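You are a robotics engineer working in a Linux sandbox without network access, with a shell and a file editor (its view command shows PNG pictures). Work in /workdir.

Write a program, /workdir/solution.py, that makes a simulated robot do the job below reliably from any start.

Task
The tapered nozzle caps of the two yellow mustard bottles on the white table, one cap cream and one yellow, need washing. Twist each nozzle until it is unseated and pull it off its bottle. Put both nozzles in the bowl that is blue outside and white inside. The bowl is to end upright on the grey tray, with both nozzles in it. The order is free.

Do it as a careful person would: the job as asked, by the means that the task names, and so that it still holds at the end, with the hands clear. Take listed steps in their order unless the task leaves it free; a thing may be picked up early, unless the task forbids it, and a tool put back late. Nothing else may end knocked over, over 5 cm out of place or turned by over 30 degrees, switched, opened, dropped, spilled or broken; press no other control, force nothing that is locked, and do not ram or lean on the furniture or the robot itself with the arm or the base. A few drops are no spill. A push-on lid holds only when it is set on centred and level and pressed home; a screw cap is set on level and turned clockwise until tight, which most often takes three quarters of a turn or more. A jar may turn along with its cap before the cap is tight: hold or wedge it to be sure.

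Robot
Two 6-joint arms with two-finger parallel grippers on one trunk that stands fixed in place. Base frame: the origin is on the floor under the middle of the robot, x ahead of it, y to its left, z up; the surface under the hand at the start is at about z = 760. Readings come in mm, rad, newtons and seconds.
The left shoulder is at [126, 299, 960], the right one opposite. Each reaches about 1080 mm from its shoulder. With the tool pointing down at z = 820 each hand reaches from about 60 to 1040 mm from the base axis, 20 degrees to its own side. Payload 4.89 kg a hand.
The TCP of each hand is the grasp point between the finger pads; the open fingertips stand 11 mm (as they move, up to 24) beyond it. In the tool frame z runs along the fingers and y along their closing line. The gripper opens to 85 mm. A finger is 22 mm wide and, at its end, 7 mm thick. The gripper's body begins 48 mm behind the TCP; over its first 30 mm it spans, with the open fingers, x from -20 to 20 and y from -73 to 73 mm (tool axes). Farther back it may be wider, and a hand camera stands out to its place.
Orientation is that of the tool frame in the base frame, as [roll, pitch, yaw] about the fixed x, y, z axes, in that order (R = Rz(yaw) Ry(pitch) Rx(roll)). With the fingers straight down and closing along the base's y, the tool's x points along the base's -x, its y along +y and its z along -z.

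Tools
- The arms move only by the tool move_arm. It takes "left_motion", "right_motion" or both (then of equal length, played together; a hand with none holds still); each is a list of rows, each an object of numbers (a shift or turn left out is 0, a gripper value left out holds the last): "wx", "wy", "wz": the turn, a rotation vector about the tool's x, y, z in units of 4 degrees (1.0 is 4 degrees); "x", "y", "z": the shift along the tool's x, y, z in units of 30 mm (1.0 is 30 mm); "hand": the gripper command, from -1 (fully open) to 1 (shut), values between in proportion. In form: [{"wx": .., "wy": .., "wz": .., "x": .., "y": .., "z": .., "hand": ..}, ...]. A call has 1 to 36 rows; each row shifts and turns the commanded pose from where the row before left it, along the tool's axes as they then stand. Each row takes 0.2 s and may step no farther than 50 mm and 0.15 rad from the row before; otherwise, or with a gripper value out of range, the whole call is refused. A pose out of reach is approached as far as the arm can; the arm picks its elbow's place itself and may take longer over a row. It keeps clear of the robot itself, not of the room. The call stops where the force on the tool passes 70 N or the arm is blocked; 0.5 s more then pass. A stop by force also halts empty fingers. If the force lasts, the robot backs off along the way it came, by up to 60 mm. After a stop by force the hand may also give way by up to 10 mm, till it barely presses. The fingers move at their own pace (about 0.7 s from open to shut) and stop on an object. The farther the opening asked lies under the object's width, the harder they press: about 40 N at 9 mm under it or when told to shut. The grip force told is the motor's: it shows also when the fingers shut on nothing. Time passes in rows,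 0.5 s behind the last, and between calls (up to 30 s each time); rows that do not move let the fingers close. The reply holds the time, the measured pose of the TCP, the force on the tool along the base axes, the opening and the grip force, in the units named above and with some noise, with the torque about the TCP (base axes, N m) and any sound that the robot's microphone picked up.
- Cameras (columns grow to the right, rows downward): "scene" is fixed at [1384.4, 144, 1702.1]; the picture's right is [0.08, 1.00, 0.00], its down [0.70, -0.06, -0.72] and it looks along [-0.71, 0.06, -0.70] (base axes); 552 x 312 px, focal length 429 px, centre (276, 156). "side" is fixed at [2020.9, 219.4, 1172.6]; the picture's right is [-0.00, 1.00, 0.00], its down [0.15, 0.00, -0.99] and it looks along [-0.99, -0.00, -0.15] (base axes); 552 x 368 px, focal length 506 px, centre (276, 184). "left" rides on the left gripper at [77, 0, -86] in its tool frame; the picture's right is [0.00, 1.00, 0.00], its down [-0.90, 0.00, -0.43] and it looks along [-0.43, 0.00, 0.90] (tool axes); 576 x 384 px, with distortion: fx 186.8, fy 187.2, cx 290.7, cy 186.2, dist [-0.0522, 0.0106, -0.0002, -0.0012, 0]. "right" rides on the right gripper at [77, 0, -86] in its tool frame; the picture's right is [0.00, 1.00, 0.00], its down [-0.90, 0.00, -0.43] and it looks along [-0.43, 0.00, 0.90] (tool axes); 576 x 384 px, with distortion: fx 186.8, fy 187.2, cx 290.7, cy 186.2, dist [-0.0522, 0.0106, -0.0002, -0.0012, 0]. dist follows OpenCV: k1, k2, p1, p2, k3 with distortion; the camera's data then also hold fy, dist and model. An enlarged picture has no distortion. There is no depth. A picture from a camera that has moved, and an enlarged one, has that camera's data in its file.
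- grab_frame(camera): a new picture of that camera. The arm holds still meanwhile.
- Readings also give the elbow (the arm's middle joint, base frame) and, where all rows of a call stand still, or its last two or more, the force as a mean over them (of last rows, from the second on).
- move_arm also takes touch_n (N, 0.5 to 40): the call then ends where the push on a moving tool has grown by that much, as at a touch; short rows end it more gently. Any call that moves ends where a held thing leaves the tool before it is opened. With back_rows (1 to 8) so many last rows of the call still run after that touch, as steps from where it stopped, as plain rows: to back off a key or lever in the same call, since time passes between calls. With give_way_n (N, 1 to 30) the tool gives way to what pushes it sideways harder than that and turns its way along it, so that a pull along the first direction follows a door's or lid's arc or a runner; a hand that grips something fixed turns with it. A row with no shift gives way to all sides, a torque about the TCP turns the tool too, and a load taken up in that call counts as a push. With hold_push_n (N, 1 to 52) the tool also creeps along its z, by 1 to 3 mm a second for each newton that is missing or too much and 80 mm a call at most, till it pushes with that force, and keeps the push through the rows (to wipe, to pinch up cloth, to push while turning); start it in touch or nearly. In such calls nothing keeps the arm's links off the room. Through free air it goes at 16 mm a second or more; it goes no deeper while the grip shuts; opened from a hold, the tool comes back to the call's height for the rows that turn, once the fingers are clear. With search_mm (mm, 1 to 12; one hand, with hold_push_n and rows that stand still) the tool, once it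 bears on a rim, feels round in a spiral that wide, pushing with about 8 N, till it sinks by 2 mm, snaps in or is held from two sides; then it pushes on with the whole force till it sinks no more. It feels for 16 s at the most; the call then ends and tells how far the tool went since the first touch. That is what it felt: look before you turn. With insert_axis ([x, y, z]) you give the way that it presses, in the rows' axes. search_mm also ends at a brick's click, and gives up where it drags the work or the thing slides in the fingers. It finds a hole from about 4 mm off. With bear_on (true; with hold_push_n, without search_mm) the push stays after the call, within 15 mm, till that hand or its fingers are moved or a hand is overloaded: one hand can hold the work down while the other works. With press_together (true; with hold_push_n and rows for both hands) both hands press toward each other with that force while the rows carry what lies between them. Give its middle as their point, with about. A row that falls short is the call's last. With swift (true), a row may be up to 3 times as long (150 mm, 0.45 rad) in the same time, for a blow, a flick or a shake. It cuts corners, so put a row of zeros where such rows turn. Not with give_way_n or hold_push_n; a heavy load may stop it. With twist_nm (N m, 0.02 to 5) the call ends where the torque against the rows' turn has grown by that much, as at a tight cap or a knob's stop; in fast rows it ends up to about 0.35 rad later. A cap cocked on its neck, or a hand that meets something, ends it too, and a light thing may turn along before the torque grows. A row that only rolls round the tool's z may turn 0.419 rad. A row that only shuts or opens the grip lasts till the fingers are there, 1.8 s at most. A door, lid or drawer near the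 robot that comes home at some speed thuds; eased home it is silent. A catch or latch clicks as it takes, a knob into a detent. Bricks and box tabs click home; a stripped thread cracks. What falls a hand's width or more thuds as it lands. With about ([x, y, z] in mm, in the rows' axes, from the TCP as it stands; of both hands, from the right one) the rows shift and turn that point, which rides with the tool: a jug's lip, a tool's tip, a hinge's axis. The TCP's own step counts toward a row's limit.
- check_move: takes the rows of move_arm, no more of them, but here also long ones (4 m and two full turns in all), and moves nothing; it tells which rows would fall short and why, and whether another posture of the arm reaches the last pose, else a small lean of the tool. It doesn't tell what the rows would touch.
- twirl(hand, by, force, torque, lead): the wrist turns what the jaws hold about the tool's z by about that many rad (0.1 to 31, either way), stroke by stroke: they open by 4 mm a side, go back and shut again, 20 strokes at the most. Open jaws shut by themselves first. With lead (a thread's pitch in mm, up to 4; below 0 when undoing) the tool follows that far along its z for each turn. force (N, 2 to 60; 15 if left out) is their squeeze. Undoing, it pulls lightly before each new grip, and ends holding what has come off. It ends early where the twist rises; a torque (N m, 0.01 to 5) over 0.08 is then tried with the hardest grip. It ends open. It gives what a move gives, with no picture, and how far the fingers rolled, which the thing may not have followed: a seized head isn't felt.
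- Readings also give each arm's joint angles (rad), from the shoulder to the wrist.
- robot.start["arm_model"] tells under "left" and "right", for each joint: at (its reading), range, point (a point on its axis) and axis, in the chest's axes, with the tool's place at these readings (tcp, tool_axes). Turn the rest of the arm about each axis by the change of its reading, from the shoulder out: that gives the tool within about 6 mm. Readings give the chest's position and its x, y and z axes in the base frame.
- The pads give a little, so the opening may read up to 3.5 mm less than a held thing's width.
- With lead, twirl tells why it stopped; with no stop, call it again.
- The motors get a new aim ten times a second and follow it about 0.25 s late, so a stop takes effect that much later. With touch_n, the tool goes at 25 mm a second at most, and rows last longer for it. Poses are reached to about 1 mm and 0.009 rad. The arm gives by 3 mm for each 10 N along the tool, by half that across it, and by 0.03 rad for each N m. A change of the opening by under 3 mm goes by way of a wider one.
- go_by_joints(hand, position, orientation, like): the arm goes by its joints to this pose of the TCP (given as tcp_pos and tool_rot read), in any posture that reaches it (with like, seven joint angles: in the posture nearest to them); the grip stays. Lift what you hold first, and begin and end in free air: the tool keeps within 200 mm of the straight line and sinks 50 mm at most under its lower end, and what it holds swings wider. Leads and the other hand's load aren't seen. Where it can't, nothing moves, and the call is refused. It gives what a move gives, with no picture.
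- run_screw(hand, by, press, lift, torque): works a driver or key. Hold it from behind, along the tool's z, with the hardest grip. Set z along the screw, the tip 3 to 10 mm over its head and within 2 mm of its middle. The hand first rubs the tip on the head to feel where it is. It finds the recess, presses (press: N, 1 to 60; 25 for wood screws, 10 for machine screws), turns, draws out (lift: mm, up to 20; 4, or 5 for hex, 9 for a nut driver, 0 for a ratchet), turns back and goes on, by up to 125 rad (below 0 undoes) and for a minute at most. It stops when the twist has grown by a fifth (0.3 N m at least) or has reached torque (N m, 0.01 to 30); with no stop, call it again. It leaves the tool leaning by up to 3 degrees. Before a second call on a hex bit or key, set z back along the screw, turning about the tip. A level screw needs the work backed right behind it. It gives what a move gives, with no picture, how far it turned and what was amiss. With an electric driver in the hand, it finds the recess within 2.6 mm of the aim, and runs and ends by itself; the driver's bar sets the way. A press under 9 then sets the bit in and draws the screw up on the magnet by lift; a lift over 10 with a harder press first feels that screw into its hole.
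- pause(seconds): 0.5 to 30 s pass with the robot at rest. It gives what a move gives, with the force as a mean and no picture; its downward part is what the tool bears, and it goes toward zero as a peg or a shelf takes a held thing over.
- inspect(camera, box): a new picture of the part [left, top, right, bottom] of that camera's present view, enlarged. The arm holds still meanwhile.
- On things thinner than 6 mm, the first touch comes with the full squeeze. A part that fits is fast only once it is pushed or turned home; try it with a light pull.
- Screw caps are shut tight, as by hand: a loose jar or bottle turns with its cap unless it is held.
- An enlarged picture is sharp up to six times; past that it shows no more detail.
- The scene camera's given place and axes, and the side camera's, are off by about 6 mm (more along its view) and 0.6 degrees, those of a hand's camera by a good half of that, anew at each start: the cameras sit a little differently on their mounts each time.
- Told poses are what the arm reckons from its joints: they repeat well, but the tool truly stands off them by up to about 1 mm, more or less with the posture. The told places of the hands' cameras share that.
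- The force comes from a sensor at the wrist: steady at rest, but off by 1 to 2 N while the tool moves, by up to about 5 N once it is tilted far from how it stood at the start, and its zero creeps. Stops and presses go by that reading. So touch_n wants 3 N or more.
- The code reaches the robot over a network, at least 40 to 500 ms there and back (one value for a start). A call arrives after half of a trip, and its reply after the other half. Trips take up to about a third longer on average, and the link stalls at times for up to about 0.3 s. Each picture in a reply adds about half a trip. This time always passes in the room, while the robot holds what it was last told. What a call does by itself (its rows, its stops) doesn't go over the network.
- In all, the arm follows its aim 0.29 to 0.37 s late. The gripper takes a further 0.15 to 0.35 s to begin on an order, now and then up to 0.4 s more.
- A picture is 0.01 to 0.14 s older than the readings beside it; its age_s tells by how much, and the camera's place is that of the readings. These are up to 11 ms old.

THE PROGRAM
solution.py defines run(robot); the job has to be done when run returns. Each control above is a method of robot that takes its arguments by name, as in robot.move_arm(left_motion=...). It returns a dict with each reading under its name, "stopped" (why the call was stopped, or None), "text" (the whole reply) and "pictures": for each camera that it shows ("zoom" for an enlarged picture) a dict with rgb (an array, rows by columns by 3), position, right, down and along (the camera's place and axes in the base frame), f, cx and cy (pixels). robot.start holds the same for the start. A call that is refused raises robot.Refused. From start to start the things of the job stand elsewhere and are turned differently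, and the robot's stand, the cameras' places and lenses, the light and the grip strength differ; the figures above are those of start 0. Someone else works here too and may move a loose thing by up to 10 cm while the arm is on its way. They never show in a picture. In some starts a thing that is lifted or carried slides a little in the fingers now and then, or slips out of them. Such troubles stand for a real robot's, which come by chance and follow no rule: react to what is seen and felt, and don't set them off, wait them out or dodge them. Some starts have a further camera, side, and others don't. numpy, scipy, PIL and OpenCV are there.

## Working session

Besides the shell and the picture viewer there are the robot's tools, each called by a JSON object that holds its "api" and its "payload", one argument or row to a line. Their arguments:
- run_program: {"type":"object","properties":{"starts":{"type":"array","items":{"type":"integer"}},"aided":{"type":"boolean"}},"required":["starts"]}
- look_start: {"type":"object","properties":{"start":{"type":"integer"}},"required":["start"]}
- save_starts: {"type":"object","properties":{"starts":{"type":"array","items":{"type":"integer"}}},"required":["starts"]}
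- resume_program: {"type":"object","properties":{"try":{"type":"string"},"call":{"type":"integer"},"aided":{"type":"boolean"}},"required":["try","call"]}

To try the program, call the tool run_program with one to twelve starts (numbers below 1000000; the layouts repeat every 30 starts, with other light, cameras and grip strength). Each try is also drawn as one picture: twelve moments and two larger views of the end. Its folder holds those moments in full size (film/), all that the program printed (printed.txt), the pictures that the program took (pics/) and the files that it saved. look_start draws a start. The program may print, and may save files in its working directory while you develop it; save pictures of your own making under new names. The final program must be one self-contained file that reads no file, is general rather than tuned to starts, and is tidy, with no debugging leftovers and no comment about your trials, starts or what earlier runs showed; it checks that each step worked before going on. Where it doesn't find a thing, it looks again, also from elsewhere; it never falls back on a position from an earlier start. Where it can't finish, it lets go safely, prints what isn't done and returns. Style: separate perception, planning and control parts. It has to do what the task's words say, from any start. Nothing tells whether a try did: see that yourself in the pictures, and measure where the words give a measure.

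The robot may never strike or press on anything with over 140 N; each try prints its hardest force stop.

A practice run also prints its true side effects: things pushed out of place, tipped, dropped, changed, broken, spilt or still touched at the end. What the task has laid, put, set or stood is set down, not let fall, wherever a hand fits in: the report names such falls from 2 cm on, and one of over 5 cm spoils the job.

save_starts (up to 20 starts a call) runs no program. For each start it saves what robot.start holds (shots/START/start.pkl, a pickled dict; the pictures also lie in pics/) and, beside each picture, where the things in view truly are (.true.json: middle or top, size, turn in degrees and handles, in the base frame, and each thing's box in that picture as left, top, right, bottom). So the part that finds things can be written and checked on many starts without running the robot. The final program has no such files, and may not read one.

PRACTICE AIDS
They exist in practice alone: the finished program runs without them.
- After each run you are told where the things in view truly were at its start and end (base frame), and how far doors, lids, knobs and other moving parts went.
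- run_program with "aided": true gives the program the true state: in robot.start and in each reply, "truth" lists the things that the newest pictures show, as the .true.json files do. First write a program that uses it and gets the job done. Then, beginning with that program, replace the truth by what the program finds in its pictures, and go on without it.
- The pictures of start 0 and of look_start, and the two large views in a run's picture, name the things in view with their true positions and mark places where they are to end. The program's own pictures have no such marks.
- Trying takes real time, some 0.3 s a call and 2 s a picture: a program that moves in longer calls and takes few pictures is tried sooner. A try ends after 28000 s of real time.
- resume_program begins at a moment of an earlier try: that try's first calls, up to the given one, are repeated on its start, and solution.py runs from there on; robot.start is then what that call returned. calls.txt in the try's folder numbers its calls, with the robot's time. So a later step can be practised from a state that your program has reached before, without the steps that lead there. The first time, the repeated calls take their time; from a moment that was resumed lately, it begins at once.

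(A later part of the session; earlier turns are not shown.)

```bash
cd /workdir/dev; cat src/d_planning.py
```

```text
# ======================================================================================
# Planning: arm kinematics, clearances, and the choice of grasps and paths
# ======================================================================================

HOLDER, TWISTER = "left", "right"
OTHER = {"left": "right", "right": "left"}

UPPER_ARM, FOREARM, WRIST_OFFSET, WRIST_LINK, WRIST_TO_TCP = 425.0, 392.0, 134.0, 100.0, 242.0
TOOL_AT_ZERO = np.array([[-1.0, 0, 0], [0, 0, 1], [0, 1, 0]])
CAMERA_IN_TOOL = np.array([77.0, 0.0, -86.0])
FULL_OPENING = 85.0
LEAST_ELBOW_BEND = 0.25
STAND_FRONT, STAND_TOP = 200.0, 800.0
MARGIN = 14.0

HOLD_HEIGHT, HOLD_SHORT, HOLD_PITCH = 95.0, 10.0, rad(30)    # the grip on a bottle's body
BOTTLE_LIFT = 12.0
CAP_GRIP = 22.5                 # TCP above the collar's lower edge, with the fingertips level with that edge
CAP_HOVER = 60.0
CAP_OVER_RIM = 28.0
LOOSE_CAP_OPENING = 52.0
RIM_DEPTH, RIM_LEAN = 10.0, rad(19)     # the grip on the bowl: TCP below the rim, and the wall's slope there
RIM_APPROACH = 85.0
BOWL_LIFT = 44.0


class Arm:
    """Kinematics of one arm, elbow up. The left arm is the mirror image of the right."""

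    def __init__(self, side, start):
        model = start["arm_model"][side]
        self.mirror = np.diag([1.0, 1.0 if side == "right" else -1.0, 1.0])
        self.base = np.array(start["chest position"]) + model["point"][0]
        self.low, self.high = np.delete(np.array(model["range"]), 2, axis=0).T + [[0.04], [-0.04]]
        self.low[2] = LEAST_ELBOW_BEND

    def _chain(self, q):
        """Elbow and first wrist point in the arm's plane, wrist centre, the plane's axes and the tool's."""
        plane = self.mirror @ rot_z(q[0])
        wrist_tilt = rot_y(q[1] + q[2] - q[3])
        elbow = self.base + plane @ rot_y(q[1])[:, 2] * UPPER_ARM
        forearm_end = elbow + plane @ rot_y(q[1] + q[2])[:, 2] * FOREARM
        wrist = forearm_end + plane @ (wrist_tilt[:, 0] * WRIST_LINK + [0, WRIST_OFFSET, 0])
        return elbow, forearm_end, wrist, plane, plane @ wrist_tilt @ rot_x(-q[4]) @ rot_y(q[5]) @ TOOL_AT_ZERO @ self.mirror

    def pose(self, q):
        _, _, wrist, _, axes = self._chain(q)
        return Pose(wrist + WRIST_TO_TCP * axes[:, 2], axes)

    def joints(self, pose, spare=0.0):
        """Joint angles that reach a pose inside their ranges, with some to spare; or None."""
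        wrist = self.mirror @ (pose.p - WRIST_TO_TCP * pose.axes[:, 2] - self.base)
        radius = math.hypot(wrist[0], wrist[1])
        if radius < WRIST_OFFSET + 60:
            return None
        q1 = bearing(wrist) - math.asin(WRIST_OFFSET / radius)
        wrist, axes = rot_z(-q1) @ wrist, rot_z(-q1) @ self.mirror @ pose.axes @ self.mirror
        q5 = math.acos(np.clip(axes[1, 2], -1, 1))
        tilt = math.atan2(-axes[0, 2], -axes[2, 2])
        out, up = wrist[0] - WRIST_LINK * math.cos(tilt), wrist[2] + WRIST_LINK * math.sin(tilt)
        bend = (out ** 2 + up ** 2 - UPPER_ARM ** 2 - FOREARM ** 2) / (2 * UPPER_ARM * FOREARM)
        if abs(bend) > 1:
            return None
        q3 = math.acos(bend)
        q2 = math.atan2(out, up) - math.atan2(FOREARM * math.sin(q3), UPPER_ARM + FOREARM * bend)
        roll = (rot_y(tilt) @ rot_x(-q5)).T @ axes @ TOOL_AT_ZERO.T
        q = np.array([q1, q2, q3, q2 + q3 - tilt, q5, math.atan2(roll[0, 2], roll[0, 0])])
        return q if (q > self.low + spare).all() and (q < self.high - spare).all() else None

    def facing(self, point):
        """Azimuth of a downward tool at a point, with the wrist roll at its middle."""
        offset = point - self.base
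        swing = math.asin(min(1.0, WRIST_OFFSET / math.hypot(offset[0], offset[1])))
        return bearing(offset) - self.mirror[1, 1] * swing

    def spheres(self, q, opening):
        """Spheres (x, y, z, radius) that cover the hand with the wrist, the forearm, and the arm's root."""
        elbow, forearm_end, wrist, plane, axes = self._chain(q)
        half, inward = opening / 2, plane[:, 1]
        finger = np.array([[0, half + 4, 8, 12], [0, half + 5, -12, 14], [0, half + 9, -36, 19], [0, 36 + half / 3, -62, 24]])
        hand = np.vstack([finger, finger * [1, -1, 1, 1],
                          [[0, 0, -84, 36], [82, 0, -96, 21], [52, 0, -114, 14], [-42, 0, -102, 28]],
                          [[0, 0, -back, 44] for back in (122, 160, 200, 242, 275)]])
        hand[:, :3] = wrist + (hand[:, :3] + WRIST_TO_TCP * UP) @ axes.T

        def link(start, end, count, radius):
            return np.column_stack([np.linspace(start, end, count), np.full(count, radius)])

        corner = forearm_end + WRIST_OFFSET * inward
        behind = corner + 0.3 * (corner - wrist)
        hand = np.vstack([hand, link(wrist, behind, 4, 46.0)[1:]])
        forearm = np.vstack([link(forearm_end + 100 * inward, forearm_end - 20 * inward, 4, 48.0),
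                             link(forearm_end, elbow, 9, 50.0), link(elbow, elbow + 150 * inward, 4, 66.0)])
        shoulder = self.base + 138 * inward
        root = np.vstack([link(elbow + 138 * inward, shoulder, 9, 56.0), link(shoulder + 15 * inward, self.base, 4, 70.0),
                          link(self.base + 20 * UP, self.base - 120 * UP, 3, 74.0)])
        return hand, forearm, root


def sphere_gap(some, others):
    distances = np.linalg.norm(some[:, None, :3] - others[None, :, :3], axis=2)
    return float((distances - some[:, None, 3] - others[None, :, 3]).min())


def fingertip_spheres(pose):
    """Small spheres that fit the ends of the fingers closely, as they are opened for a loose cap."""
    spheres = np.array([[x, side * (LOOSE_CAP_OPENING / 2 + radius), z, radius] for x in (-7, 7) for side in (-1, 1)
                        for z, radius in ((17, 4), (9, 4), (0, 4.5), (-10, 6), (-22, 9))])
    return np.column_stack([pose.p + spheres[:, :3] @ pose.axes.T, spheres[:, 3]])


def bottle_spheres(bottle):
    body = [[*(bottle.foot + side * heading(bottle.yaw) + height * UP), 30.0]
            for side in (-18, 18) for height in (10, 45, 80, 115)]
    return np.array(body + [[*(bottle.foot + 160 * UP), 25.0]])


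def bowl_spheres(foot):
    rim = [[*(foot + 55 * heading(angle) + 55 * UP), 24.0] for angle in np.arange(12) * math.pi / 6]
    return np.array(rim + [[*(foot + 28 * UP), 42.0]])


@dataclass(frozen=True, eq=False)
class Layout:
    """Where the things are believed to be."""
    bottles: tuple = ()
    bowl: np.ndarray = None
    tray: Tray = None

    def with_bottle(self, index, bottle):
        return replace(self, bottles=self.bottles[:index] + (bottle,) + self.bottles[index + 1:])

    def floor(self, point):
        """Height of the surface under a point."""
        return TABLE_Z + TRAY_FLOOR * (self.tray is not None and self.tray.inset(point) > 0)

    def clearance(self, spheres, table=True):
        """Least distance from spheres to the things, and to the table and the robot's stand."""
        def to_prism(outside, top):
            above = z - top
            return np.minimum(np.maximum(outside, above), 0) + np.hypot(np.maximum(outside, 0), np.maximum(above, 0))

        points, z = spheres[:, :3], spheres[:, 2]
        gaps = [z - TABLE_Z - 7, to_prism(points[:, 0] - STAND_FRONT, STAND_TOP)] if table else [np.full(len(z), 1e3)]
        for bottle in filter(None, self.bottles):
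            local = (points - bottle.foot) @ rot_z(bottle.yaw)
            body = np.hypot(np.maximum(np.abs(local[:, 0]) - 20, 0), local[:, 1]) - 28
            gaps.append(to_prism(body, bottle.foot[2] + 142))
            gaps.append(to_prism(np.hypot(local[:, 0], local[:, 1]) - 18, bottle.foot[2] + (188 if bottle.capped else 162)))
        if self.bowl is not None:
            rim = self.bowl[2] + BOWL_HEIGHT
            outside = np.hypot(np.linalg.norm((points - self.bowl)[:, :2], axis=1), np.minimum(z - rim, 0))
            gaps.append(to_prism(outside - BOWL_RADIUS - 3, rim))
        if self.tray is not None:
            gaps.append(to_prism(np.abs(self.tray.inset(points) - 10) - 10, TABLE_Z + TRAY_RIM))
        return float((np.min(gaps, axis=0) - spheres[:, 3]).min())


@dataclass(frozen=True)
class HoldStyle:
    """How the holding hand grips a bottle: from one end of its width, with a finger on each flat side."""
    end: float                  # the direction of that width, as the hand points
    skew: float                 # the hand's turn off that direction, for bottles at the edge of reach

    def grip(self, bottle):
        azimuth = self.end + wrap(bottle.yaw - self.end, math.pi) + self.skew
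        return Pose(bottle.foot + HOLD_HEIGHT * UP - HOLD_SHORT * heading(azimuth), tool_axes(azimuth, HOLD_PITCH))


def approaches(grip):
    """Ways to a grip on a bottle, each by a pose above it and a nearer one; first down behind it, then slanting."""
    for back, swing in ((60, 0), (60, 12), (60, -12), (30, 12), (30, -12), (30, 24), (30, -24)):
        azimuth = bearing(grip.axes[:, 2]) + rad(swing)
        ready = Pose(grip.p + 135 * UP - back * heading(azimuth), tool_axes(azimuth, HOLD_PITCH))
        if not swing:
            yield ready, ready.shifted(-100 * UP)
        yield ready, ready.toward(grip, 0.4)


def riding(point, before, after):
    """Where a point of a hand's load gets to as the hand goes from one pose to another."""
    return after.p + after.axes @ before.axes.T @ (point - before.p)


def carried(pose, start, end, turn):
    """Where a hand gets to when the point `start` of its load goes to `end`, turning about the vertical."""
    return Pose(end + rot_z(turn) @ (pose.p - start), rot_z(turn) @ pose.axes)


def carry_path(pose, stations, turn, lift, step=22.0):
    """Poses that carry a load, lifted, through stations; with the load's place and turn at each."""
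    lengths = np.cumsum([0] + [flat_distance(a, b) for a, b in zip(stations, stations[1:])]) + 1e-6 * np.arange(len(stations))
    count = max(1, math.ceil(lengths[-1] / step), math.ceil(abs(turn) / 0.08))
    path = []
    for share in np.linspace(0, 1, count + 1):
        place = np.array([np.interp(share * lengths[-1], lengths, [s[k] for s in stations]) for k in (0, 1)] + [stations[0][2] + lift])
        path.append((carried(pose, stations[0], place, share * turn), place, share * turn))
    return path


def either_way(angle):
    """The short way to turn by an angle, and the long way round unless that is nearly a whole turn."""
    short = wrap(angle)
    return [short, short - math.copysign(2 * math.pi, short)] if abs(short) > rad(70) else [short]


def detours(start, end):
    """The straight way between two places, then ways that bend to either side."""
    yield [start, end]
    if flat_distance(start, end) > 80:
        across = heading(bearing(end - start) + math.pi / 2)
        for offset in (90, -90, 180, -180):
            bend = (start + end) / 2 + offset * across
            if bend[0] > min(start[0], end[0]) - 10:
                yield [start, bend, end]


class Planner:
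    """Chooses reachable poses and clear paths, given the arms' joint angles and the layout."""

    def __init__(self, start, joints_of, opening_of):
        self.arms = {side: Arm(side, start) for side in OTHER}
        self.joints_of, self.opening_of = joints_of, opening_of

    def body(self, side, q=None):
        return np.vstack(self.arms[side].spheres(self.joints_of(side) if q is None else q, self.opening_of(side)))

    def clearance(self, side, q, layout, other=None, opening=FULL_OPENING):
        """Room round an arm: to the layout, to its own root, and to the spheres `other`."""
        hand, forearm, root = self.arms[side].spheres(q, opening)
        gap = min(layout.clearance(np.vstack([hand, forearm])), sphere_gap(hand, root), sphere_gap(hand[:14], forearm[4:]))
        return gap if other is None else min(gap, sphere_gap(np.vstack([hand, forearm, root]), other) - 8)

    def passable(self, side, poses, layout, other=None, opening=FULL_OPENING, margin=MARGIN):
        """Whether the arm can go through these nearby poses in turn, without a change of posture."""
        angles = [self.arms[side].joints(pose) for pose in poses]
        if any(q is None for q in angles) or any(np.abs(a - b).max() > 0.8 for a, b in zip(angles, angles[1:])):
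            return False
        return all(self.clearance(side, q, layout, other, opening) > margin for q in angles)

    def _raised(self, side, q, by):
        arm = self.arms[side]
        pose = arm.pose(q)
        inward = -heading(bearing(pose.p - arm.base))
        options = (arm.joints(pose.shifted(by * UP + pull * inward)) for pull in (0, 30, 60, 100, 150))
        return next((raised for raised in options if raised is not None), q) if by else q

    def routes(self, side, goal, layout, step=38.0):
        """Clear paths through free air to a pose, as lists of poses; the simplest first."""
        arm, other, opening = self.arms[side], self.body(OTHER[side]), self.opening_of(side)
        first, last = self.joints_of(side), arm.joints(goal)
        if last is None:
            return
        ends = [self.clearance(side, q, layout, other, opening) for q in (first, last)]
        if ends[1] < 4:
            return
        margin = min(MARGIN + 6, min(ends) - 2)
        rest = arm.joints(self.rest(side))
        for via_rest in (False, True):
            for rise, drop in ((0, 0), (60, 0), (0, 60), (70, 70), (140, 0), (0, 140), (150, 150), (240, 240)):
                knots = [first, self._raised(side, first, rise)] + [rest] * via_rest + [self._raised(side, last, drop), last]
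                angles = []
                for a, b in zip(knots, knots[1:]):
                    probe = [arm.pose(q) for q in np.linspace(a, b, 7)]
                    distance, angle = np.max([p.gap(n) for p, n in zip(probe, probe[1:])], axis=0) * 6
                    angles += list(np.linspace(a, b, math.ceil(max(distance / step, angle / 0.13) - 1e-6) + 1)[1:])
                if all(self.clearance(side, q, layout, other, opening) > margin for q in angles):
                    yield [arm.pose(q) for q in angles[:-1]] + [goal]

    def rest(self, side):
        """A pose high up and out of the other arm's way."""
        arm = self.arms[side]
        place = arm.base + arm.mirror @ [430, -130, 170]
        return Pose(place, tool_axes(arm.facing(place)))

    def viewpoints(self, side, target, azimuth, elevation, distance):
        """Poses that put a target in the clear part of the hand's picture, from ever more different sides."""
        for slope in (elevation, elevation - rad(15)):
            for turn in np.radians([0, 30, -30, 60, -60, 90, -90, 130, -130, 180]):
                axes = tool_axes(azimuth + turn, slope + rad(6))
                sight = math.cos(slope) * heading(azimuth + turn) - math.sin(slope) * UP
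                pose = Pose(target - distance * sight - axes @ CAMERA_IN_TOOL, axes)
                q = self.arms[side].joints(pose)
                if q is not None and q[2] > 0.4:
                    yield pose

    # ---- bottles

    def clear_approaches(self, grip, others, margin=MARGIN):
        """Pairs of poses by which the open holding hand can come to a grip on a bottle or leave it."""
        if self.passable(HOLDER, [grip], others, margin=margin):
            for ready, poised in approaches(grip):
                way = [ready] + ready.line_to(poised, 30, 0.1) + poised.line_to(grip, 30, 0.1)
                if self.passable(HOLDER, way, others, margin=margin):
                    yield ready, poised

    def holds(self, layout, index):
        """Ways for the holding hand to take a bottle by its body, the squarest first."""
        bottle, others = layout.bottles[index], layout.with_bottle(index, None)
        ends = sorted((bottle.yaw, bottle.yaw + math.pi), key=lambda end: abs(wrap(end + rad(75))))
        for skew in (0, 5, -5, 10, -10, 15, -15, 20, -20, 25, -25):
            for end in ends:
                style = HoldStyle(end, rad(skew))
                grip = style.grip(bottle)
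                if self.arms[HOLDER].joints(grip, 0.06) is not None and any(self.clear_approaches(grip, others)):
                    yield style

    def twist_pose(self, foot, roll, above=0.0):
        """The twisting hand over a bottle's cap, with its last joint at `roll`."""
        place = at_height(foot, TABLE_Z + CAP_SEAT + CAP_GRIP + above)
        return Pose(place, tool_axes(self.arms[TWISTER].facing(place) - roll))

    def can_twist_at(self, foot, holder_q, layout):
        """Whether the twisting hand can work on a bottle here and go on to the bowl, clear of the holding arm."""
        hand, forearm, root = self.arms[HOLDER].spheres(holder_q, BOTTLE_THICKNESS)
        holder = np.vstack([hand[13:], forearm, root])
        q = self.arms[TWISTER].joints(self.over_bowl(TWISTER, layout.bowl))
        if q is not None and sphere_gap(self.body(TWISTER, q), holder) < 45:
            return False
        for above in (CAP_HOVER, 0.0):
            q = self.arms[TWISTER].joints(self.twist_pose(foot, 0.0, above))
            if q is None or q[2] < 0.55 or self.clearance(TWISTER, q, layout) < MARGIN:
                return False
            own_hand, own_forearm, own_root = self.arms[TWISTER].spheres(q, FULL_OPENING)
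            if sphere_gap(np.vstack([own_hand[13:], own_forearm, own_root]), holder) < 45:
                return False
        return True

    def bottle_carry(self, grip, bottle, place, turn, others):
        """Poses that carry a held bottle low over the table to a place, or None."""
        for stations in detours(bottle.foot, place):
            path = carry_path(grip, stations, turn, BOTTLE_LIFT)
            loads = (bottle_spheres(Bottle(foot, bottle.yaw + angle)) for _, foot, angle in path)
            margin = min(25.0, others.clearance(bottle_spheres(bottle), False) - 2,
                         others.clearance(bottle_spheres(Bottle(place, bottle.yaw + turn)), False) - 2)
            poses = [pose for pose, _, _ in path]
            if all(others.clearance(load, False) > margin for load in loads) and \
                    self.passable(HOLDER, poses, others, opening=BOTTLE_THICKNESS):
                return poses
        return None

    def to_bench(self, grip, bottle, others):
        """Ways to bring a held bottle to where both hands can work on it: (place, turn, poses), best first.

        With no poses, it can stay where it is.
        """
        holder = self.arms[HOLDER]
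        if holder.joints(grip) is not None and self.can_twist_at(bottle.foot, holder.joints(grip), others):
            yield bottle.foot, 0.0, []
        azimuth = bearing(grip.axes[:, 2])
        turns = [0.0] + [turn for wanted in range(-150, 1, 30) for turn in either_way(rad(wanted) - azimuth)]
        places = [np.array([x, y, TABLE_Z]) for x in range(560, 860, 30) for y in range(-150, 400, 30)]
        options = [(flat_distance(place, bottle.foot) + 80 * abs(turn) + 0.5 * max(0, 640 - place[0])
                    + 40 * abs(wrap(azimuth + turn + math.pi / 2)), n, place, turn)
                   for n, (place, turn) in enumerate((p, t) for p in places for t in turns)]
        for _, _, place, turn in sorted(options):
            if flat_distance(place, self.arms[TWISTER].base) > 870:
                continue
            there = carried(grip, bottle.foot, place, turn)
            if others.tray.inset(place) < 0 and \
                    others.clearance(bottle_spheres(Bottle(place, bottle.yaw + turn)), False) > 45 and \
                    self.passable(HOLDER, [there], others, margin=25) and \
                    self.can_twist_at(place, holder.joints(there), others):
                poses = self.bottle_carry(grip, bottle, place, turn, others)
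                if poses:
                    yield place, turn, poses

    def to_home(self, grip, bottle, home, net_turn, others):
        """Ways to bring a held bottle back to where it stood: (place, turn, poses), the most exact first.

        `net_turn` is how far the bottle has been turned since it stood there.
        """
        inward = heading(bearing(self.arms[HOLDER].base - home.foot))
        options = [(abs(slant) + 0.8 * short + abs(turn), turn, short) for slant in range(-20, 21, 4)
                   for turn in either_way(rad(slant) - net_turn) for short in (0, 10, 20, 28)]
        for _, turn, short in sorted(options):
            place = home.foot + short * inward
            there = carried(grip, bottle.foot, place, turn)
            if any(self.clear_approaches(there, others, margin=8)):
                poses = self.bottle_carry(grip, bottle, place, turn, others)
                if poses:
                    yield place, turn, poses

    # ---- bowl

    @staticmethod
    def rim_grip(foot, angle, flip):
        """One finger inside the bowl and one outside, leaning like its wall, on the side toward `angle`."""
        lean = from_rotvec(RIM_LEAN * heading(angle + math.pi / 2))
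        place = foot + (BOWL_RADIUS - 3) * heading(angle) + (BOWL_HEIGHT - RIM_DEPTH) * UP
        return Pose(place, lean @ tool_axes(angle + flip * math.pi / 2))

    def bowl_carries(self, side, grip, foot, places, layout):
        """Ways to carry the bowl, held by `grip`, to one of the places: (place, turn, poses)."""
        others = replace(layout, bowl=None)
        other_arm = self.body(OTHER[side], self.arms[OTHER[side]].joints(self.rest(OTHER[side])))
        for place in places:
            for turn in np.radians([0, 25, -25, 50, -50, 80, -80]):
                there = carried(grip, foot, place, turn)
                if not self.passable(side, [there, there.backed(RIM_APPROACH)], others, other_arm, opening=55):
                    continue
                for stations in detours(foot, place):
                    path = carry_path(grip, stations, turn, BOWL_LIFT)
                    bottles = replace(others, tray=None)
                    margin = min(30.0, bottles.clearance(bowl_spheres(foot), False) - 3)
                    poses = [pose for pose, _, _ in path]
                    if all(bottles.clearance(bowl_spheres(p), False) > margin for _, p, _ in path) and \
                            self.passable(side, poses, others, other_arm, opening=10):
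                        yield place, turn, poses
                        break

    def tray_places(self, side, tray):
        """Places on the tray for the bowl: its middle, then nearer to an arm."""
        toward = heading(bearing(self.arms[side].base - tray.middle))
        places = [tray.middle + step * toward + TRAY_FLOOR * UP for step in (0, 25, 50)]
        return [place for place in places if tray.inset(place) > BOWL_RADIUS + 22]

    def bowl_grips(self, layout):
        """Ways to take the bowl and bring it to the tray, or else half way: (side, angle, flip, relay)."""
        foot, others = layout.bowl, replace(layout, bowl=None)
        for relay in (False, True):
            for side in sorted(OTHER, key=lambda s: max(flat_distance(self.arms[s].base, p) for p in (foot, layout.tray.middle))):
                options = []
                for angle in np.radians(np.arange(0, 360, 20)):
                    for flip in (1, -1):
                        grip = self.rim_grip(foot, angle, flip)
                        angles = [self.arms[side].joints(pose) for pose in (grip, grip.backed(RIM_APPROACH))]
                        if all(q is not None and q[2] > 0.45 for q in angles):
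                            room = min(self.clearance(side, q, replace(others, tray=None), opening=55) for q in angles)
                            if room > MARGIN:
                                cost = 0.5 * abs(angles[0][5]) + 2 * max(0, 1 - angles[1][2]) - min(room, 40) / 10
                                options.append((cost, angle, flip))
                for _, angle, flip in sorted(options):
                    places = self.relay_places(layout) if relay else self.tray_places(side, layout.tray)
                    if next(self.bowl_carries(side, self.rim_grip(foot, angle, flip), foot, places, layout), None):
                        yield side, angle, flip, relay

    @staticmethod
    def relay_places(layout):
        """Free places on the table nearer to the tray, where one hand can leave the bowl for the other."""
        places = [layout.bowl + share * at_height(layout.tray.middle - layout.bowl, 0) for share in (0.6, 0.5, 0.4, 0.3)]
        return [place for place in places if replace(layout, bowl=None).clearance(bowl_spheres(place), False) > 20]

    # ---- loose caps

    def over_bowl(self, side, place, azimuth=None):
        """A hand with a cap, a little above the rim of a bowl that stands at `place`."""
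        azimuth = self.arms[side].facing(place) if azimuth is None else azimuth
        return Pose(place + (BOWL_HEIGHT + CAP_GRIP + CAP_OVER_RIM) * UP, tool_axes(azimuth))

    def cap_berth(self, side, foot, caps):
        """The pose above the bowl from which a cap goes down beside those that lie there, leaving room for the next."""
        facing = self.arms[side].facing(foot)
        if not caps:
            return self.over_bowl(side, foot - 20 * heading(facing))
        away = bearing(-caps[0]) if norm(caps[0]) > 6 else facing
        return self.over_bowl(side, foot + max(41 - norm(caps[0]), 12) * heading(away), facing + wrap(away - facing, math.pi))

    def room_at_floor(self, side, grip, layout):
        """Room round the partly open fingers and the arm on their way down to a grip; None if out of reach."""
        arm, gaps = self.arms[side], []
        for pose in (grip.backed(back) for back in (0, 14, 35, CAP_HOVER + 10)):
            q = arm.joints(pose, 0.06)
            if q is None:
                return None
            spheres = np.vstack(arm.spheres(q, LOOSE_CAP_OPENING)[:2])
            gaps.append(layout.clearance(np.vstack([fingertip_spheres(pose), spheres[spheres[:, 3] > 15]]), False))
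        return min(gaps)

    def cap_grips(self, side, cap, layout):
        """Distinct grips on a loose cap; first those with room, whose fingers meet it squarely and well up their pads."""
        surface, facing, options = cap.surface(), self.arms[side].facing(cap.base), []
        for azimuth in bearing(cap.axis) + np.radians(np.arange(0, 360, 15)):
            closing = heading(azimuth + math.pi / 2)
            across = surface @ closing
            one, other = surface[across > across.max() - 0.7].mean(axis=0), surface[across < across.min() + 0.7].mean(axis=0)
            middle, skew = (one + other) / 2, norm(np.cross(one - other, closing))
            for lean in np.radians([0, 18, -18, 36, -36]):
                deepest = (middle[2] - cap.floor - 3 - 11 * abs(math.sin(lean))) / math.cos(lean)
                for depth in {min(deepest, 12), min(deepest, 5)}:
                    grip = Pose(middle, tool_axes(azimuth, math.pi / 2 - lean)).backed(CAP_GRIP - depth)
                    room = self.room_at_floor(side, grip, layout)
                    if room is not None and room > -6:
                        cost = 0.4 * skew + 0.5 * np.ptp(across) + 6 * abs(lean) + 0.3 * abs(wrap(azimuth - facing))
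                        options.append((cost - 0.4 * depth - 1.5 * min(room, 8), len(options), grip))
        grips = []
        for _, _, grip in sorted(options):
            if all(grip.gap(other)[1] > 0.45 for other in grips):
                grips.append(grip)
        return grips

    @staticmethod
    def handover_place(layout):
        """The freest of some places on the table that both hands reach."""
        places = [np.array([x, y, TABLE_Z]) for x in (520, 600, 680) for y in (60, 130, 200)]
        return max(places, key=lambda place: layout.clearance(np.array([[*place, 0.0]]), False) * (layout.tray.inset(place) < 0))
```

```bash
cd /workdir/dev; cat src/e_control.py; sed -n 1,300p src/f_job.py
```

```text
# ======================================================================================
# Control: the robot's calls
# ======================================================================================

ROWS_PER_CALL = 36
MM_PER_UNIT, RAD_PER_UNIT = 30.0, rad(4)
ROW_SHIFT, ROW_TURN, ROW_ROLL = 48.0, 0.148, 0.41


class Setback(Exception):
    """A step did not work out as planned; it may be tried again after a new look."""


class Hands:
    """Moves the hands through poses in the base frame, and takes pictures."""

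    def __init__(self, robot):
        self.robot = robot
        self.state = robot.start
        self.aim = {side: self.pose(side) for side in OTHER}

    def _call(self, tool, **arguments):
        reply = getattr(self.robot, tool)(**arguments)
        if "left_tcp_pos" in reply:
            self.state = reply
        return reply

    def pose(self, side):
        axes = Rotation.from_euler("xyz", self.state[f"{side}_tool_rot"]).as_matrix()
        return Pose(np.array(self.state[f"{side}_tcp_pos"], float), axes)

    def joints(self, side):
        return np.delete(self.state[f"{side}_joint angles"], 2)

    def opening(self, side):
        return self.state[f"{side}_width"]

    def grips(self, side, least=0.8, most=FULL_OPENING):
        """Whether the fingers press on something of such a width."""
        return least <= self.opening(side) <= most and self.state[f"{side}_grasp_force"] > 10

    def force(self, side):
        return np.array(self.state[f"{side}_force"], float)

    def load(self, side):
        """The mean force on the resting tool."""
        reply = self._call("pause", seconds=0.5)
        return np.array(reply.get(f"{side}_mean force", reply[f"{side}_force"]), float)

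    def picture(self, camera):
        return Picture(self._call("grab_frame", camera=camera)["pictures"][camera])

    @staticmethod
    def _rows(start, poses):
        rows = []
        for before, after in zip([start] + poses, poses):
            shift = before.axes.T @ (after.p - before.p) / MM_PER_UNIT
            turn = to_rotvec(before.axes.T @ after.axes) / RAD_PER_UNIT
            rows.append(dict(zip(("x", "y", "z", "wx", "wy", "wz"), np.round([*shift, *turn], 6).tolist())))
        return rows

    def reaches(self, side, poses):
        """Whether the robot, by its own check, can follow these poses."""
        sample = poses[::-1][::math.ceil(len(poses) / ROWS_PER_CALL)][::-1]
        try:
            reply = self._call("check_move", **{f"{side}_motion": self._rows(self.aim[side], sample)})
        except self.robot.Refused:
            return True
        return f"{side} hand would fall short" not in reply

    def follow(self, side, poses, **options):
        """Go through poses; returns why the robot stopped early, or None."""
        path = []
        for pose in poses:
            path += (path[-1] if path else self.aim[side]).line_to(pose, ROW_SHIFT, ROW_TURN)
        for first in range(0, len(path), ROWS_PER_CALL):
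            part = path[first:first + ROWS_PER_CALL]
            stop = self._call("move_arm", **{f"{side}_motion": self._rows(self.aim[side], part)}, **options)["stopped"]
            distance, angle = self.pose(side).gap(part[-1])
            if stop or distance > 12 or angle > 0.08:
                self.aim[side] = self._nearest([self.aim[side]] + part, self.pose(side))
                return stop or "the hand fell short"
            self.aim[side] = part[-1]
        return None

    @staticmethod
    def _nearest(path, pose):
        """Where on a path a stopped hand is taken to be; where it is measured, if that is well off the path."""
        fine = [p for before, after in zip(path, path[1:]) for p in before.line_to(after, 0.7, 0.02)]
        nearest = min(fine + path[:1], key=lambda p: np.dot(p.gap(pose), (1, 100)))
        distance, angle = nearest.gap(pose)
        return nearest if distance < 3 and angle < 0.03 else pose

    def go(self, side, poses, **options):
        """Go through poses, expecting to meet nothing."""
        stop = self.follow(side, poses, **options)
        if stop:
            raise Setback(f"the {side} hand was stopped: {stop}")

    def line(self, side, goal, step):
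        return self.aim[side].line_to(goal, step, ROW_TURN)

    def shift(self, side, by, step):
        return self.line(side, self.aim[side].shifted(by), step)

    def correct(self, side):
        """Take up what the free hand is off its aim."""
        goal = self.aim[side]
        distance, angle = self.pose(side).gap(goal)
        if distance > 2 or angle > 0.02:
            self.aim[side] = self.pose(side)
            self.go(side, [goal])

    def roll(self, side, angle):
        """Turn quickly about the tool's own axis."""
        count = math.ceil(abs(angle) / ROW_ROLL)
        stop = self._call("move_arm", **{f"{side}_motion": [{"wz": angle / count / RAD_PER_UNIT}] * count})["stopped"]
        self.aim[side] = Pose(self.aim[side].p, self.aim[side].axes @ rot_z(angle))
        if stop or self.pose(side).gap(self.aim[side])[1] > 0.1:
            self.aim[side] = self.pose(side)
            raise Setback(f"the {side} wrist did not turn: {stop}")

    def set_opening(self, side, width):
        """Open the fingers to a width; to 0, they grip."""
        if width == 0 or abs(self.opening(side) - width) > 3:
            self._call("move_arm", **{f"{side}_motion": [{"hand": 1 - 2 * width / FULL_OPENING}]})

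    def set_down(self, side, expected, gently=16.0, spare=12.0):
        """Lower the hand until its load touches, about `expected` further down; returns how far it went."""
        top = self.pose(side).p[2]
        stop = self.follow(side, self.shift(side, -(expected - gently) * UP, 5), touch_n=4) if expected > gently + 3 else None
        if not stop:
            self.follow(side, self.shift(side, -(expected + spare - top + self.aim[side].p[2]) * UP, 2), touch_n=3.5)
        return top - self.pose(side).p[2]


# ======================================================================================
# The job
# ======================================================================================

BOTTLE_GRIP_WIDTHS = (46.0, 72.0)
CAP_GRIP_WIDTHS = (32.0, 42.0)
RIM_GRIP_WIDTHS = (2.0, 20.0)
WOUND_UP = 2.85                 # the twisting wrist's angle at the start of a stroke
CLEAR_HEIGHT = 985.0            # of the TCP, above everything on the table
TRIES = 9                       # for each step


def batches(items, size):
    return [items[first:first + size] for first in range(0, len(items), size)]


class Job:
    """Looks at how things stand, does the next open step, and looks again."""

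    def __init__(self, robot):
        self.robot = robot
        self.hands = Hands(robot)
        self.planner = Planner(robot.start, self.hands.joints, self.hands.opening)
        self.layout = Layout()
        self.homes = {}             # where each bottle stood when it was first taken
        self.net_turns = {}         # and how far it has been turned since
        self.bottles_done = set()   # seen open and back in place
        self.bowl_on_tray = False
        self.caps_in_bowl = []      # as last seen, from the bowl's middle
        self.cap_last_held = None
        self.laden = 0.0            # the holding hand's upward force reading while it bears a bottle
        self.tries = collections.Counter()
        self.repeats = 0            # how often the present step has been tried before

    # ---- moving and looking

    def travel(self, side, goal, step=38.0):
        """Go through free air to a pose; False if there is no clear way."""
        distance, angle = self.hands.aim[side].gap(goal)
        if distance < 0.5 and angle < 0.005:
            return True
        for route in islice(self.planner.routes(side, goal, self.layout, step), 4):
            if self.hands.reaches(side, route):
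                self.hands.go(side, route)
                self.hands.correct(side)
                return True
        return False

    def park(self, *sides):
        for side in sides:
            if not self.travel(side, self.planner.rest(side)):
                raise Setback(f"the {side} arm has no clear way back")

    def views(self, side, target, azimuth=None, elevation=rad(65), distance=300.0, count=3):
        """Pictures of a place by a hand's camera, each from another side."""
        azimuth = self.planner.arms[side].facing(target) if azimuth is None else azimuth
        poses = self.planner.viewpoints(side, target, azimuth, elevation, distance)
        return islice((self.hands.picture(side) for pose in poses if self.travel(side, pose)), count)

    def overviews(self):
        """Pictures of the whole table: by the fixed cameras, then by the free hands from several places."""
        free = [side for side in OTHER if not self.hands.grips(side, *BOTTLE_GRIP_WIDTHS)]
        for side in free:
            self.travel(side, self.planner.rest(side))
        yield from (self.hands.picture(camera) for camera in ("scene", "side") if camera in self.robot.start["pictures"])
        for side, x, y in ((TWISTER, 600, -250), (TWISTER, 750, 50), (HOLDER, 600, 550), (HOLDER, 850, 300), (TWISTER, 900, -300)):
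            if side in free:
                yield from self.views(side, np.array([x, y, TABLE_Z]), elevation=rad(55), distance=520.0, count=1)
                self.travel(side, self.planner.rest(side))

    def survey(self):
        """Find both bottles, the bowl and the tray."""
        at_start = (Picture(self.robot.start["pictures"][camera]) for camera in ("scene", *OTHER))
        for picture in chain(at_start, self.overviews()):
            bottles, bowl, tray = self.layout.bottles, self.layout.bowl, self.layout.tray
            for bottle in find_bottles(picture):
                if len(bottles) < 2 and all(flat_distance(bottle.foot, known.foot) > 90 for known in bottles):
                    bottles += (bottle,)
            self.layout = Layout(bottles, find_bowl(picture) if bowl is None else bowl, tray or find_tray(picture))
            if len(bottles) == 2 and self.layout.bowl is not None and self.layout.tray:
                return
        raise Setback("the two bottles, the bowl and the tray were not all found")

    def pick_out(self, picture, index, within):
        """One particular bottle in a picture, or None."""
        known, other = self.layout.bottles[index], self.layout.bottles[1 - index]
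        found = [bottle for bottle in find_bottles(picture, known.capped) if flat_distance(bottle.foot, known.foot) < within
                 and flat_distance(bottle.foot, other.foot) > min(110, flat_distance(bottle.foot, known.foot))]
        return min(found, key=lambda bottle: flat_distance(bottle.foot, known.foot), default=None)

    def note_bottle(self, index, bottle):
        if index in self.net_turns:
            self.net_turns[index] += wrap(bottle.yaw - self.layout.bottles[index].yaw, math.pi)
        self.layout = self.layout.with_bottle(index, bottle)

    def glance_at_bottles(self, *indices):
        """Note, by the scene camera, if these bottles have been moved."""
        picture = self.hands.picture("scene")
        for index in indices:
            known, seen = self.layout.bottles[index], self.pick_out(picture, index, 150)
            if seen and flat_distance(seen.foot, known.foot) > 38:
                self.note_bottle(index, replace(known, foot=seen.foot))

    def look_at_bottle(self, index, azimuth=None):
        """Measure a bottle from above with the holding hand's camera, and see whether it is open."""
        for _ in range(2):
            for picture in self.views(HOLDER, self.layout.bottles[index].foot + 90 * UP, azimuth, rad(62)):
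                seen = self.pick_out(picture, index, 170)
                if seen:
                    self.note_bottle(index, replace(seen, capped=neck_darkness(picture, seen) < (0.14 if seen.capped else 0.06)))
                    return picture
            seen = next(filter(None, (self.pick_out(picture, index, 600) for picture in self.overviews())), None)
            if not seen:
                break
            self.note_bottle(index, seen)
        raise Setback("a bottle was not found standing")

    def look_at_bowl(self, side, azimuth=None):
        """Measure the bowl from above with a hand's camera."""
        for _ in range(2):
            for picture in self.views(side, self.layout.bowl + 50 * UP, azimuth, rad(68), 330.0):
                foot = bowl_near(picture, self.layout.bowl, 150)
                if foot is not None:
                    self.layout = replace(self.layout, bowl=at_height(foot, self.layout.floor(foot)))
                    return picture
            foot = next((foot for foot in map(find_bowl, self.overviews()) if foot is not None), None)
            if foot is None:
                break
            self.layout = replace(self.layout, bowl=foot)
        raise Setback("the bowl was not found upright")

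    def look_at_tray(self):
        """Measure the tray from above; returns the picture, and the bowl's foot if it shows there."""
        for _ in range(4):
            middle, tray = self.layout.tray.middle, None
            for picture in self.views(TWISTER, middle, 0.0, rad(78), 440.0):
                bowl = bowl_near(picture, middle + TRAY_FLOOR * UP, 230)
                tray = find_tray(picture, middle, 150, bowl)
                if tray and flat_distance(tray.middle, middle) < 70:
                    self.layout = replace(self.layout, tray=tray)
                    return picture, bowl
                if tray:
                    break
            tray = tray or next(filter(None, (find_tray(p, bowl=self.layout.bowl) for p in self.overviews())), None)
            if not tray:
                break
            self.layout = replace(self.layout, tray=tray)
        raise Setback("the tray was not found")

    def leeway(self, distance):
        """How far apart two measurements of a resting thing may lie; more if the step keeps failing."""
        return distance * (1 + self.repeats / 3)

    # ---- the bowl

    def confirm_bowl(self, side, tolerance):
        """Check from near by that the bowl is still where it was seen."""
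        foot = bowl_near(self.hands.picture(side), self.layout.bowl, 120)
        if foot is None:
            raise Setback("the bowl is not seen from near by")
        shift = flat_distance(foot, self.layout.bowl)
        self.layout = replace(self.layout, bowl=foot)
        if shift > self.leeway(tolerance):
            raise Setback("the bowl is no longer where it was seen")

    def take_bowl(self):
        """Grip the bowl's rim; returns the hand, and whether it can only bring the bowl part of the way."""
        hands, planner = self.hands, self.planner
        plan = next(planner.bowl_grips(self.layout), None)
        side = plan[0] if plan else min(OTHER, key=lambda s: flat_distance(planner.arms[s].base, self.layout.bowl))
        self.park(OTHER[side])
        self.look_at_bowl(side, plan and plan[1] + plan[2] * math.pi / 2)
        for side, angle, flip, relay in islice(planner.bowl_grips(self.layout), 5):
            self.park(OTHER[side])
            hands.set_opening(side, 55)
            if self.travel(side, planner.rim_grip(self.layout.bowl, angle, flip).backed(RIM_APPROACH)):
                break
        else:
            raise Setback("the bowl cannot be reached")
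        self.confirm_bowl(side, 14)
        hands.go(side, hands.line(side, planner.rim_grip(self.layout.bowl, angle, flip).backed(45), 14))
        self.confirm_bowl(side, 7)
        hands.go(side, hands.line(side, planner.rim_grip(self.layout.bowl, angle, flip), 5), touch_n=6)
        hands.set_opening(side, 0)
        if not hands.grips(side, *RIM_GRIP_WIDTHS):
            raise Setback("the fingers missed the bowl's rim")
        return side, relay

    def carry_bowl(self, side, grip, foot, places):
        """Lift the bowl, held by `grip` where it stands at `foot`, and carry it to over one of the places."""
        hands = self.hands
        for _, _, poses in islice(self.planner.bowl_carries(side, grip, foot, places, self.layout), 5):
            if hands.reaches(side, poses):
                break
        else:
            raise Setback("there is no clear way for the bowl")
        width, raised = hands.opening(side), 0.0
        for stage in batches(hands.line(side, poses[0], 8), 3) + batches(poses[1:], 2):
            stop = hands.follow(side, [pose.shifted(raised * UP) for pose in stage])
            self.layout = replace(self.layout, bowl=at_height(riding(foot, grip, hands.aim[side]), foot[2]))
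            if stop or not hands.grips(side):
                raise Setback(f"the bowl was not carried on: {stop or 'it left the fingers'}")
            if abs(hands.opening(side) - width) > 1.5 and not raised:
                if abs(self.layout.tray.inset(self.layout.bowl)) > BOWL_RADIUS and self.repeats < 4:
                    raise Setback("the bowl slid in the fingers")
                raised = 25.0       # not to be set down here: keep it clear of the tray's rim
                hands.go(side, hands.shift(side, raised * UP, 10))

    def move_bowl(self):
        """Take the bowl and set it down on the tray, or on the way there."""
        hands, planner = self.hands, self.planner
        self.glance_at_bottles(0, 1)
        side, relay = self.take_bowl()
        grip, foot = hands.aim[side], self.layout.bowl
        self.carry_bowl(side, grip, foot, planner.relay_places(self.layout) if relay else planner.tray_places(side, self.layout.tray))
        floor = self.layout.floor(self.layout.bowl)
        hands.set_down(side, hands.aim[side].p[2] - grip.p[2] + foot[2] - floor, gently=30.0)
        self.layout = replace(self.layout, bowl=at_height(self.layout.bowl, floor))
        hands.set_opening(side, 40)
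        hands.go(side, hands.line(side, hands.aim[side].backed(RIM_APPROACH), 15))
        if side == HOLDER:
            self.park(HOLDER)

    # ---- the bottles

    def onward(self, index, grip):
        """Ways to carry a bottle on from a grip: to where both hands reach it while it has its cap, else home."""
        bottle, others = self.layout.bottles[index], self.layout.with_bottle(index, None)
        if bottle.capped:
            return self.planner.to_bench(grip, bottle, others)
        return self.planner.to_home(grip, bottle, self.homes.get(index, bottle), self.net_turns.get(index, 0.0), others)

    def holds(self, index):
        for style in self.planner.holds(self.layout, index):
            if next(self.onward(index, style.grip(self.layout.bottles[index])), None):
                yield style

    def confirm_bottle(self, bottle, tolerance):
        """Check from near by that a bottle is still where it was seen; returns the picture, and the bottle in it."""
        picture = self.hands.picture(HOLDER)
        seen = trace_bottle([picture], bottle)
        if flat_distance(seen.foot, bottle.foot) > self.leeway(tolerance) if seen else bottle_coverage(picture, bottle) < 0.8:
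            raise Setback("the bottle is no longer where it was seen")
        return picture, seen or bottle

    def take_bottle(self, index):
        """Grip a bottle's body with the holding hand."""
        hands = self.hands
        self.park(TWISTER)
        hands.set_opening(HOLDER, FULL_OPENING)
        self.glance_at_bottles(0, 1)
        style = next(self.holds(index), None)
        from_above = self.look_at_bottle(index, style and style.end + style.skew)
        bottle = self.layout.bottles[index]
        others = self.layout.with_bottle(index, None)
        ways = ((style, *way) for style in self.holds(index) for way in islice(self.planner.clear_approaches(style.grip(bottle), others), 4))
        for style, ready, poised in islice(ways, 14):
            if self.travel(HOLDER, ready) and hands.reaches(HOLDER, [poised, style.grip(bottle)]):
                break
        else:
            raise Setback("a bottle cannot be reached")
        _, seen = self.confirm_bottle(bottle, 15)
        hands.go(HOLDER, hands.line(HOLDER, poised, 17))
        from_behind, seen = self.confirm_bottle(seen, 9)
        bottle = trace_bottle([from_above, from_behind], bottle) or bottle
        self.note_bottle(index, bottle)
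        hands.go(HOLDER, hands.line(HOLDER, style.grip(bottle), 5), touch_n=6)
        self.confirm_bottle(bottle, 18)
        self.laden = hands.load(HOLDER)[2] - BOTTLE_WEIGHT
        hands.set_opening(HOLDER, 0)
        if not hands.grips(HOLDER, *BOTTLE_GRIP_WIDTHS):
            raise Setback("the fingers missed the bottle")
        if index not in self.homes:
            self.homes[index], self.net_turns[index] = bottle, 0.0

    def carry_bottle(self, index):
        """Carry the held bottle on, low over the table, and stand it down; returns whether it kept its place in the hand."""
        hands, grip = self.hands, self.hands.aim[HOLDER]
        bottle = self.layout.bottles[index]
        for place, turn, poses in islice(self.onward(index, grip), 8):
            if not poses or (flat_distance(place, bottle.foot) < 8 and abs(turn) < 0.1 and not bottle.capped):
                return True
            if hands.reaches(HOLDER, poses):
                break
        else:
            raise Setback("there is no clear way for the bottle")
        for stage in [grip.line_to(poses[0], 4, 0.1)] + batches(poses[1:], 6):
            before, bottle = hands.aim[HOLDER], self.layout.bottles[index]
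            stop = hands.follow(HOLDER, stage)
            after = hands.aim[HOLDER]
            turned = wrap(bearing(after.axes[:, 2]) - bearing(before.axes[:, 2]))
            self.note_bottle(index, replace(bottle, foot=at_height(riding(bottle.foot, before, after), TABLE_Z), yaw=bottle.yaw + turned))
            if stop or not hands.grips(HOLDER, *BOTTLE_GRIP_WIDTHS):
                raise Setback(f"the bottle was not carried on: {stop or 'it left the fingers'}")
            lighter = self.laden + 0.6 * BOTTLE_WEIGHT
            if self.repeats < 4 and hands.force(HOLDER)[2] > lighter and hands.load(HOLDER)[2] > lighter:
                raise Setback("the bottle slid in the fingers")
            self.laden = (self.laden + hands.force(HOLDER)[2]) / 2
```

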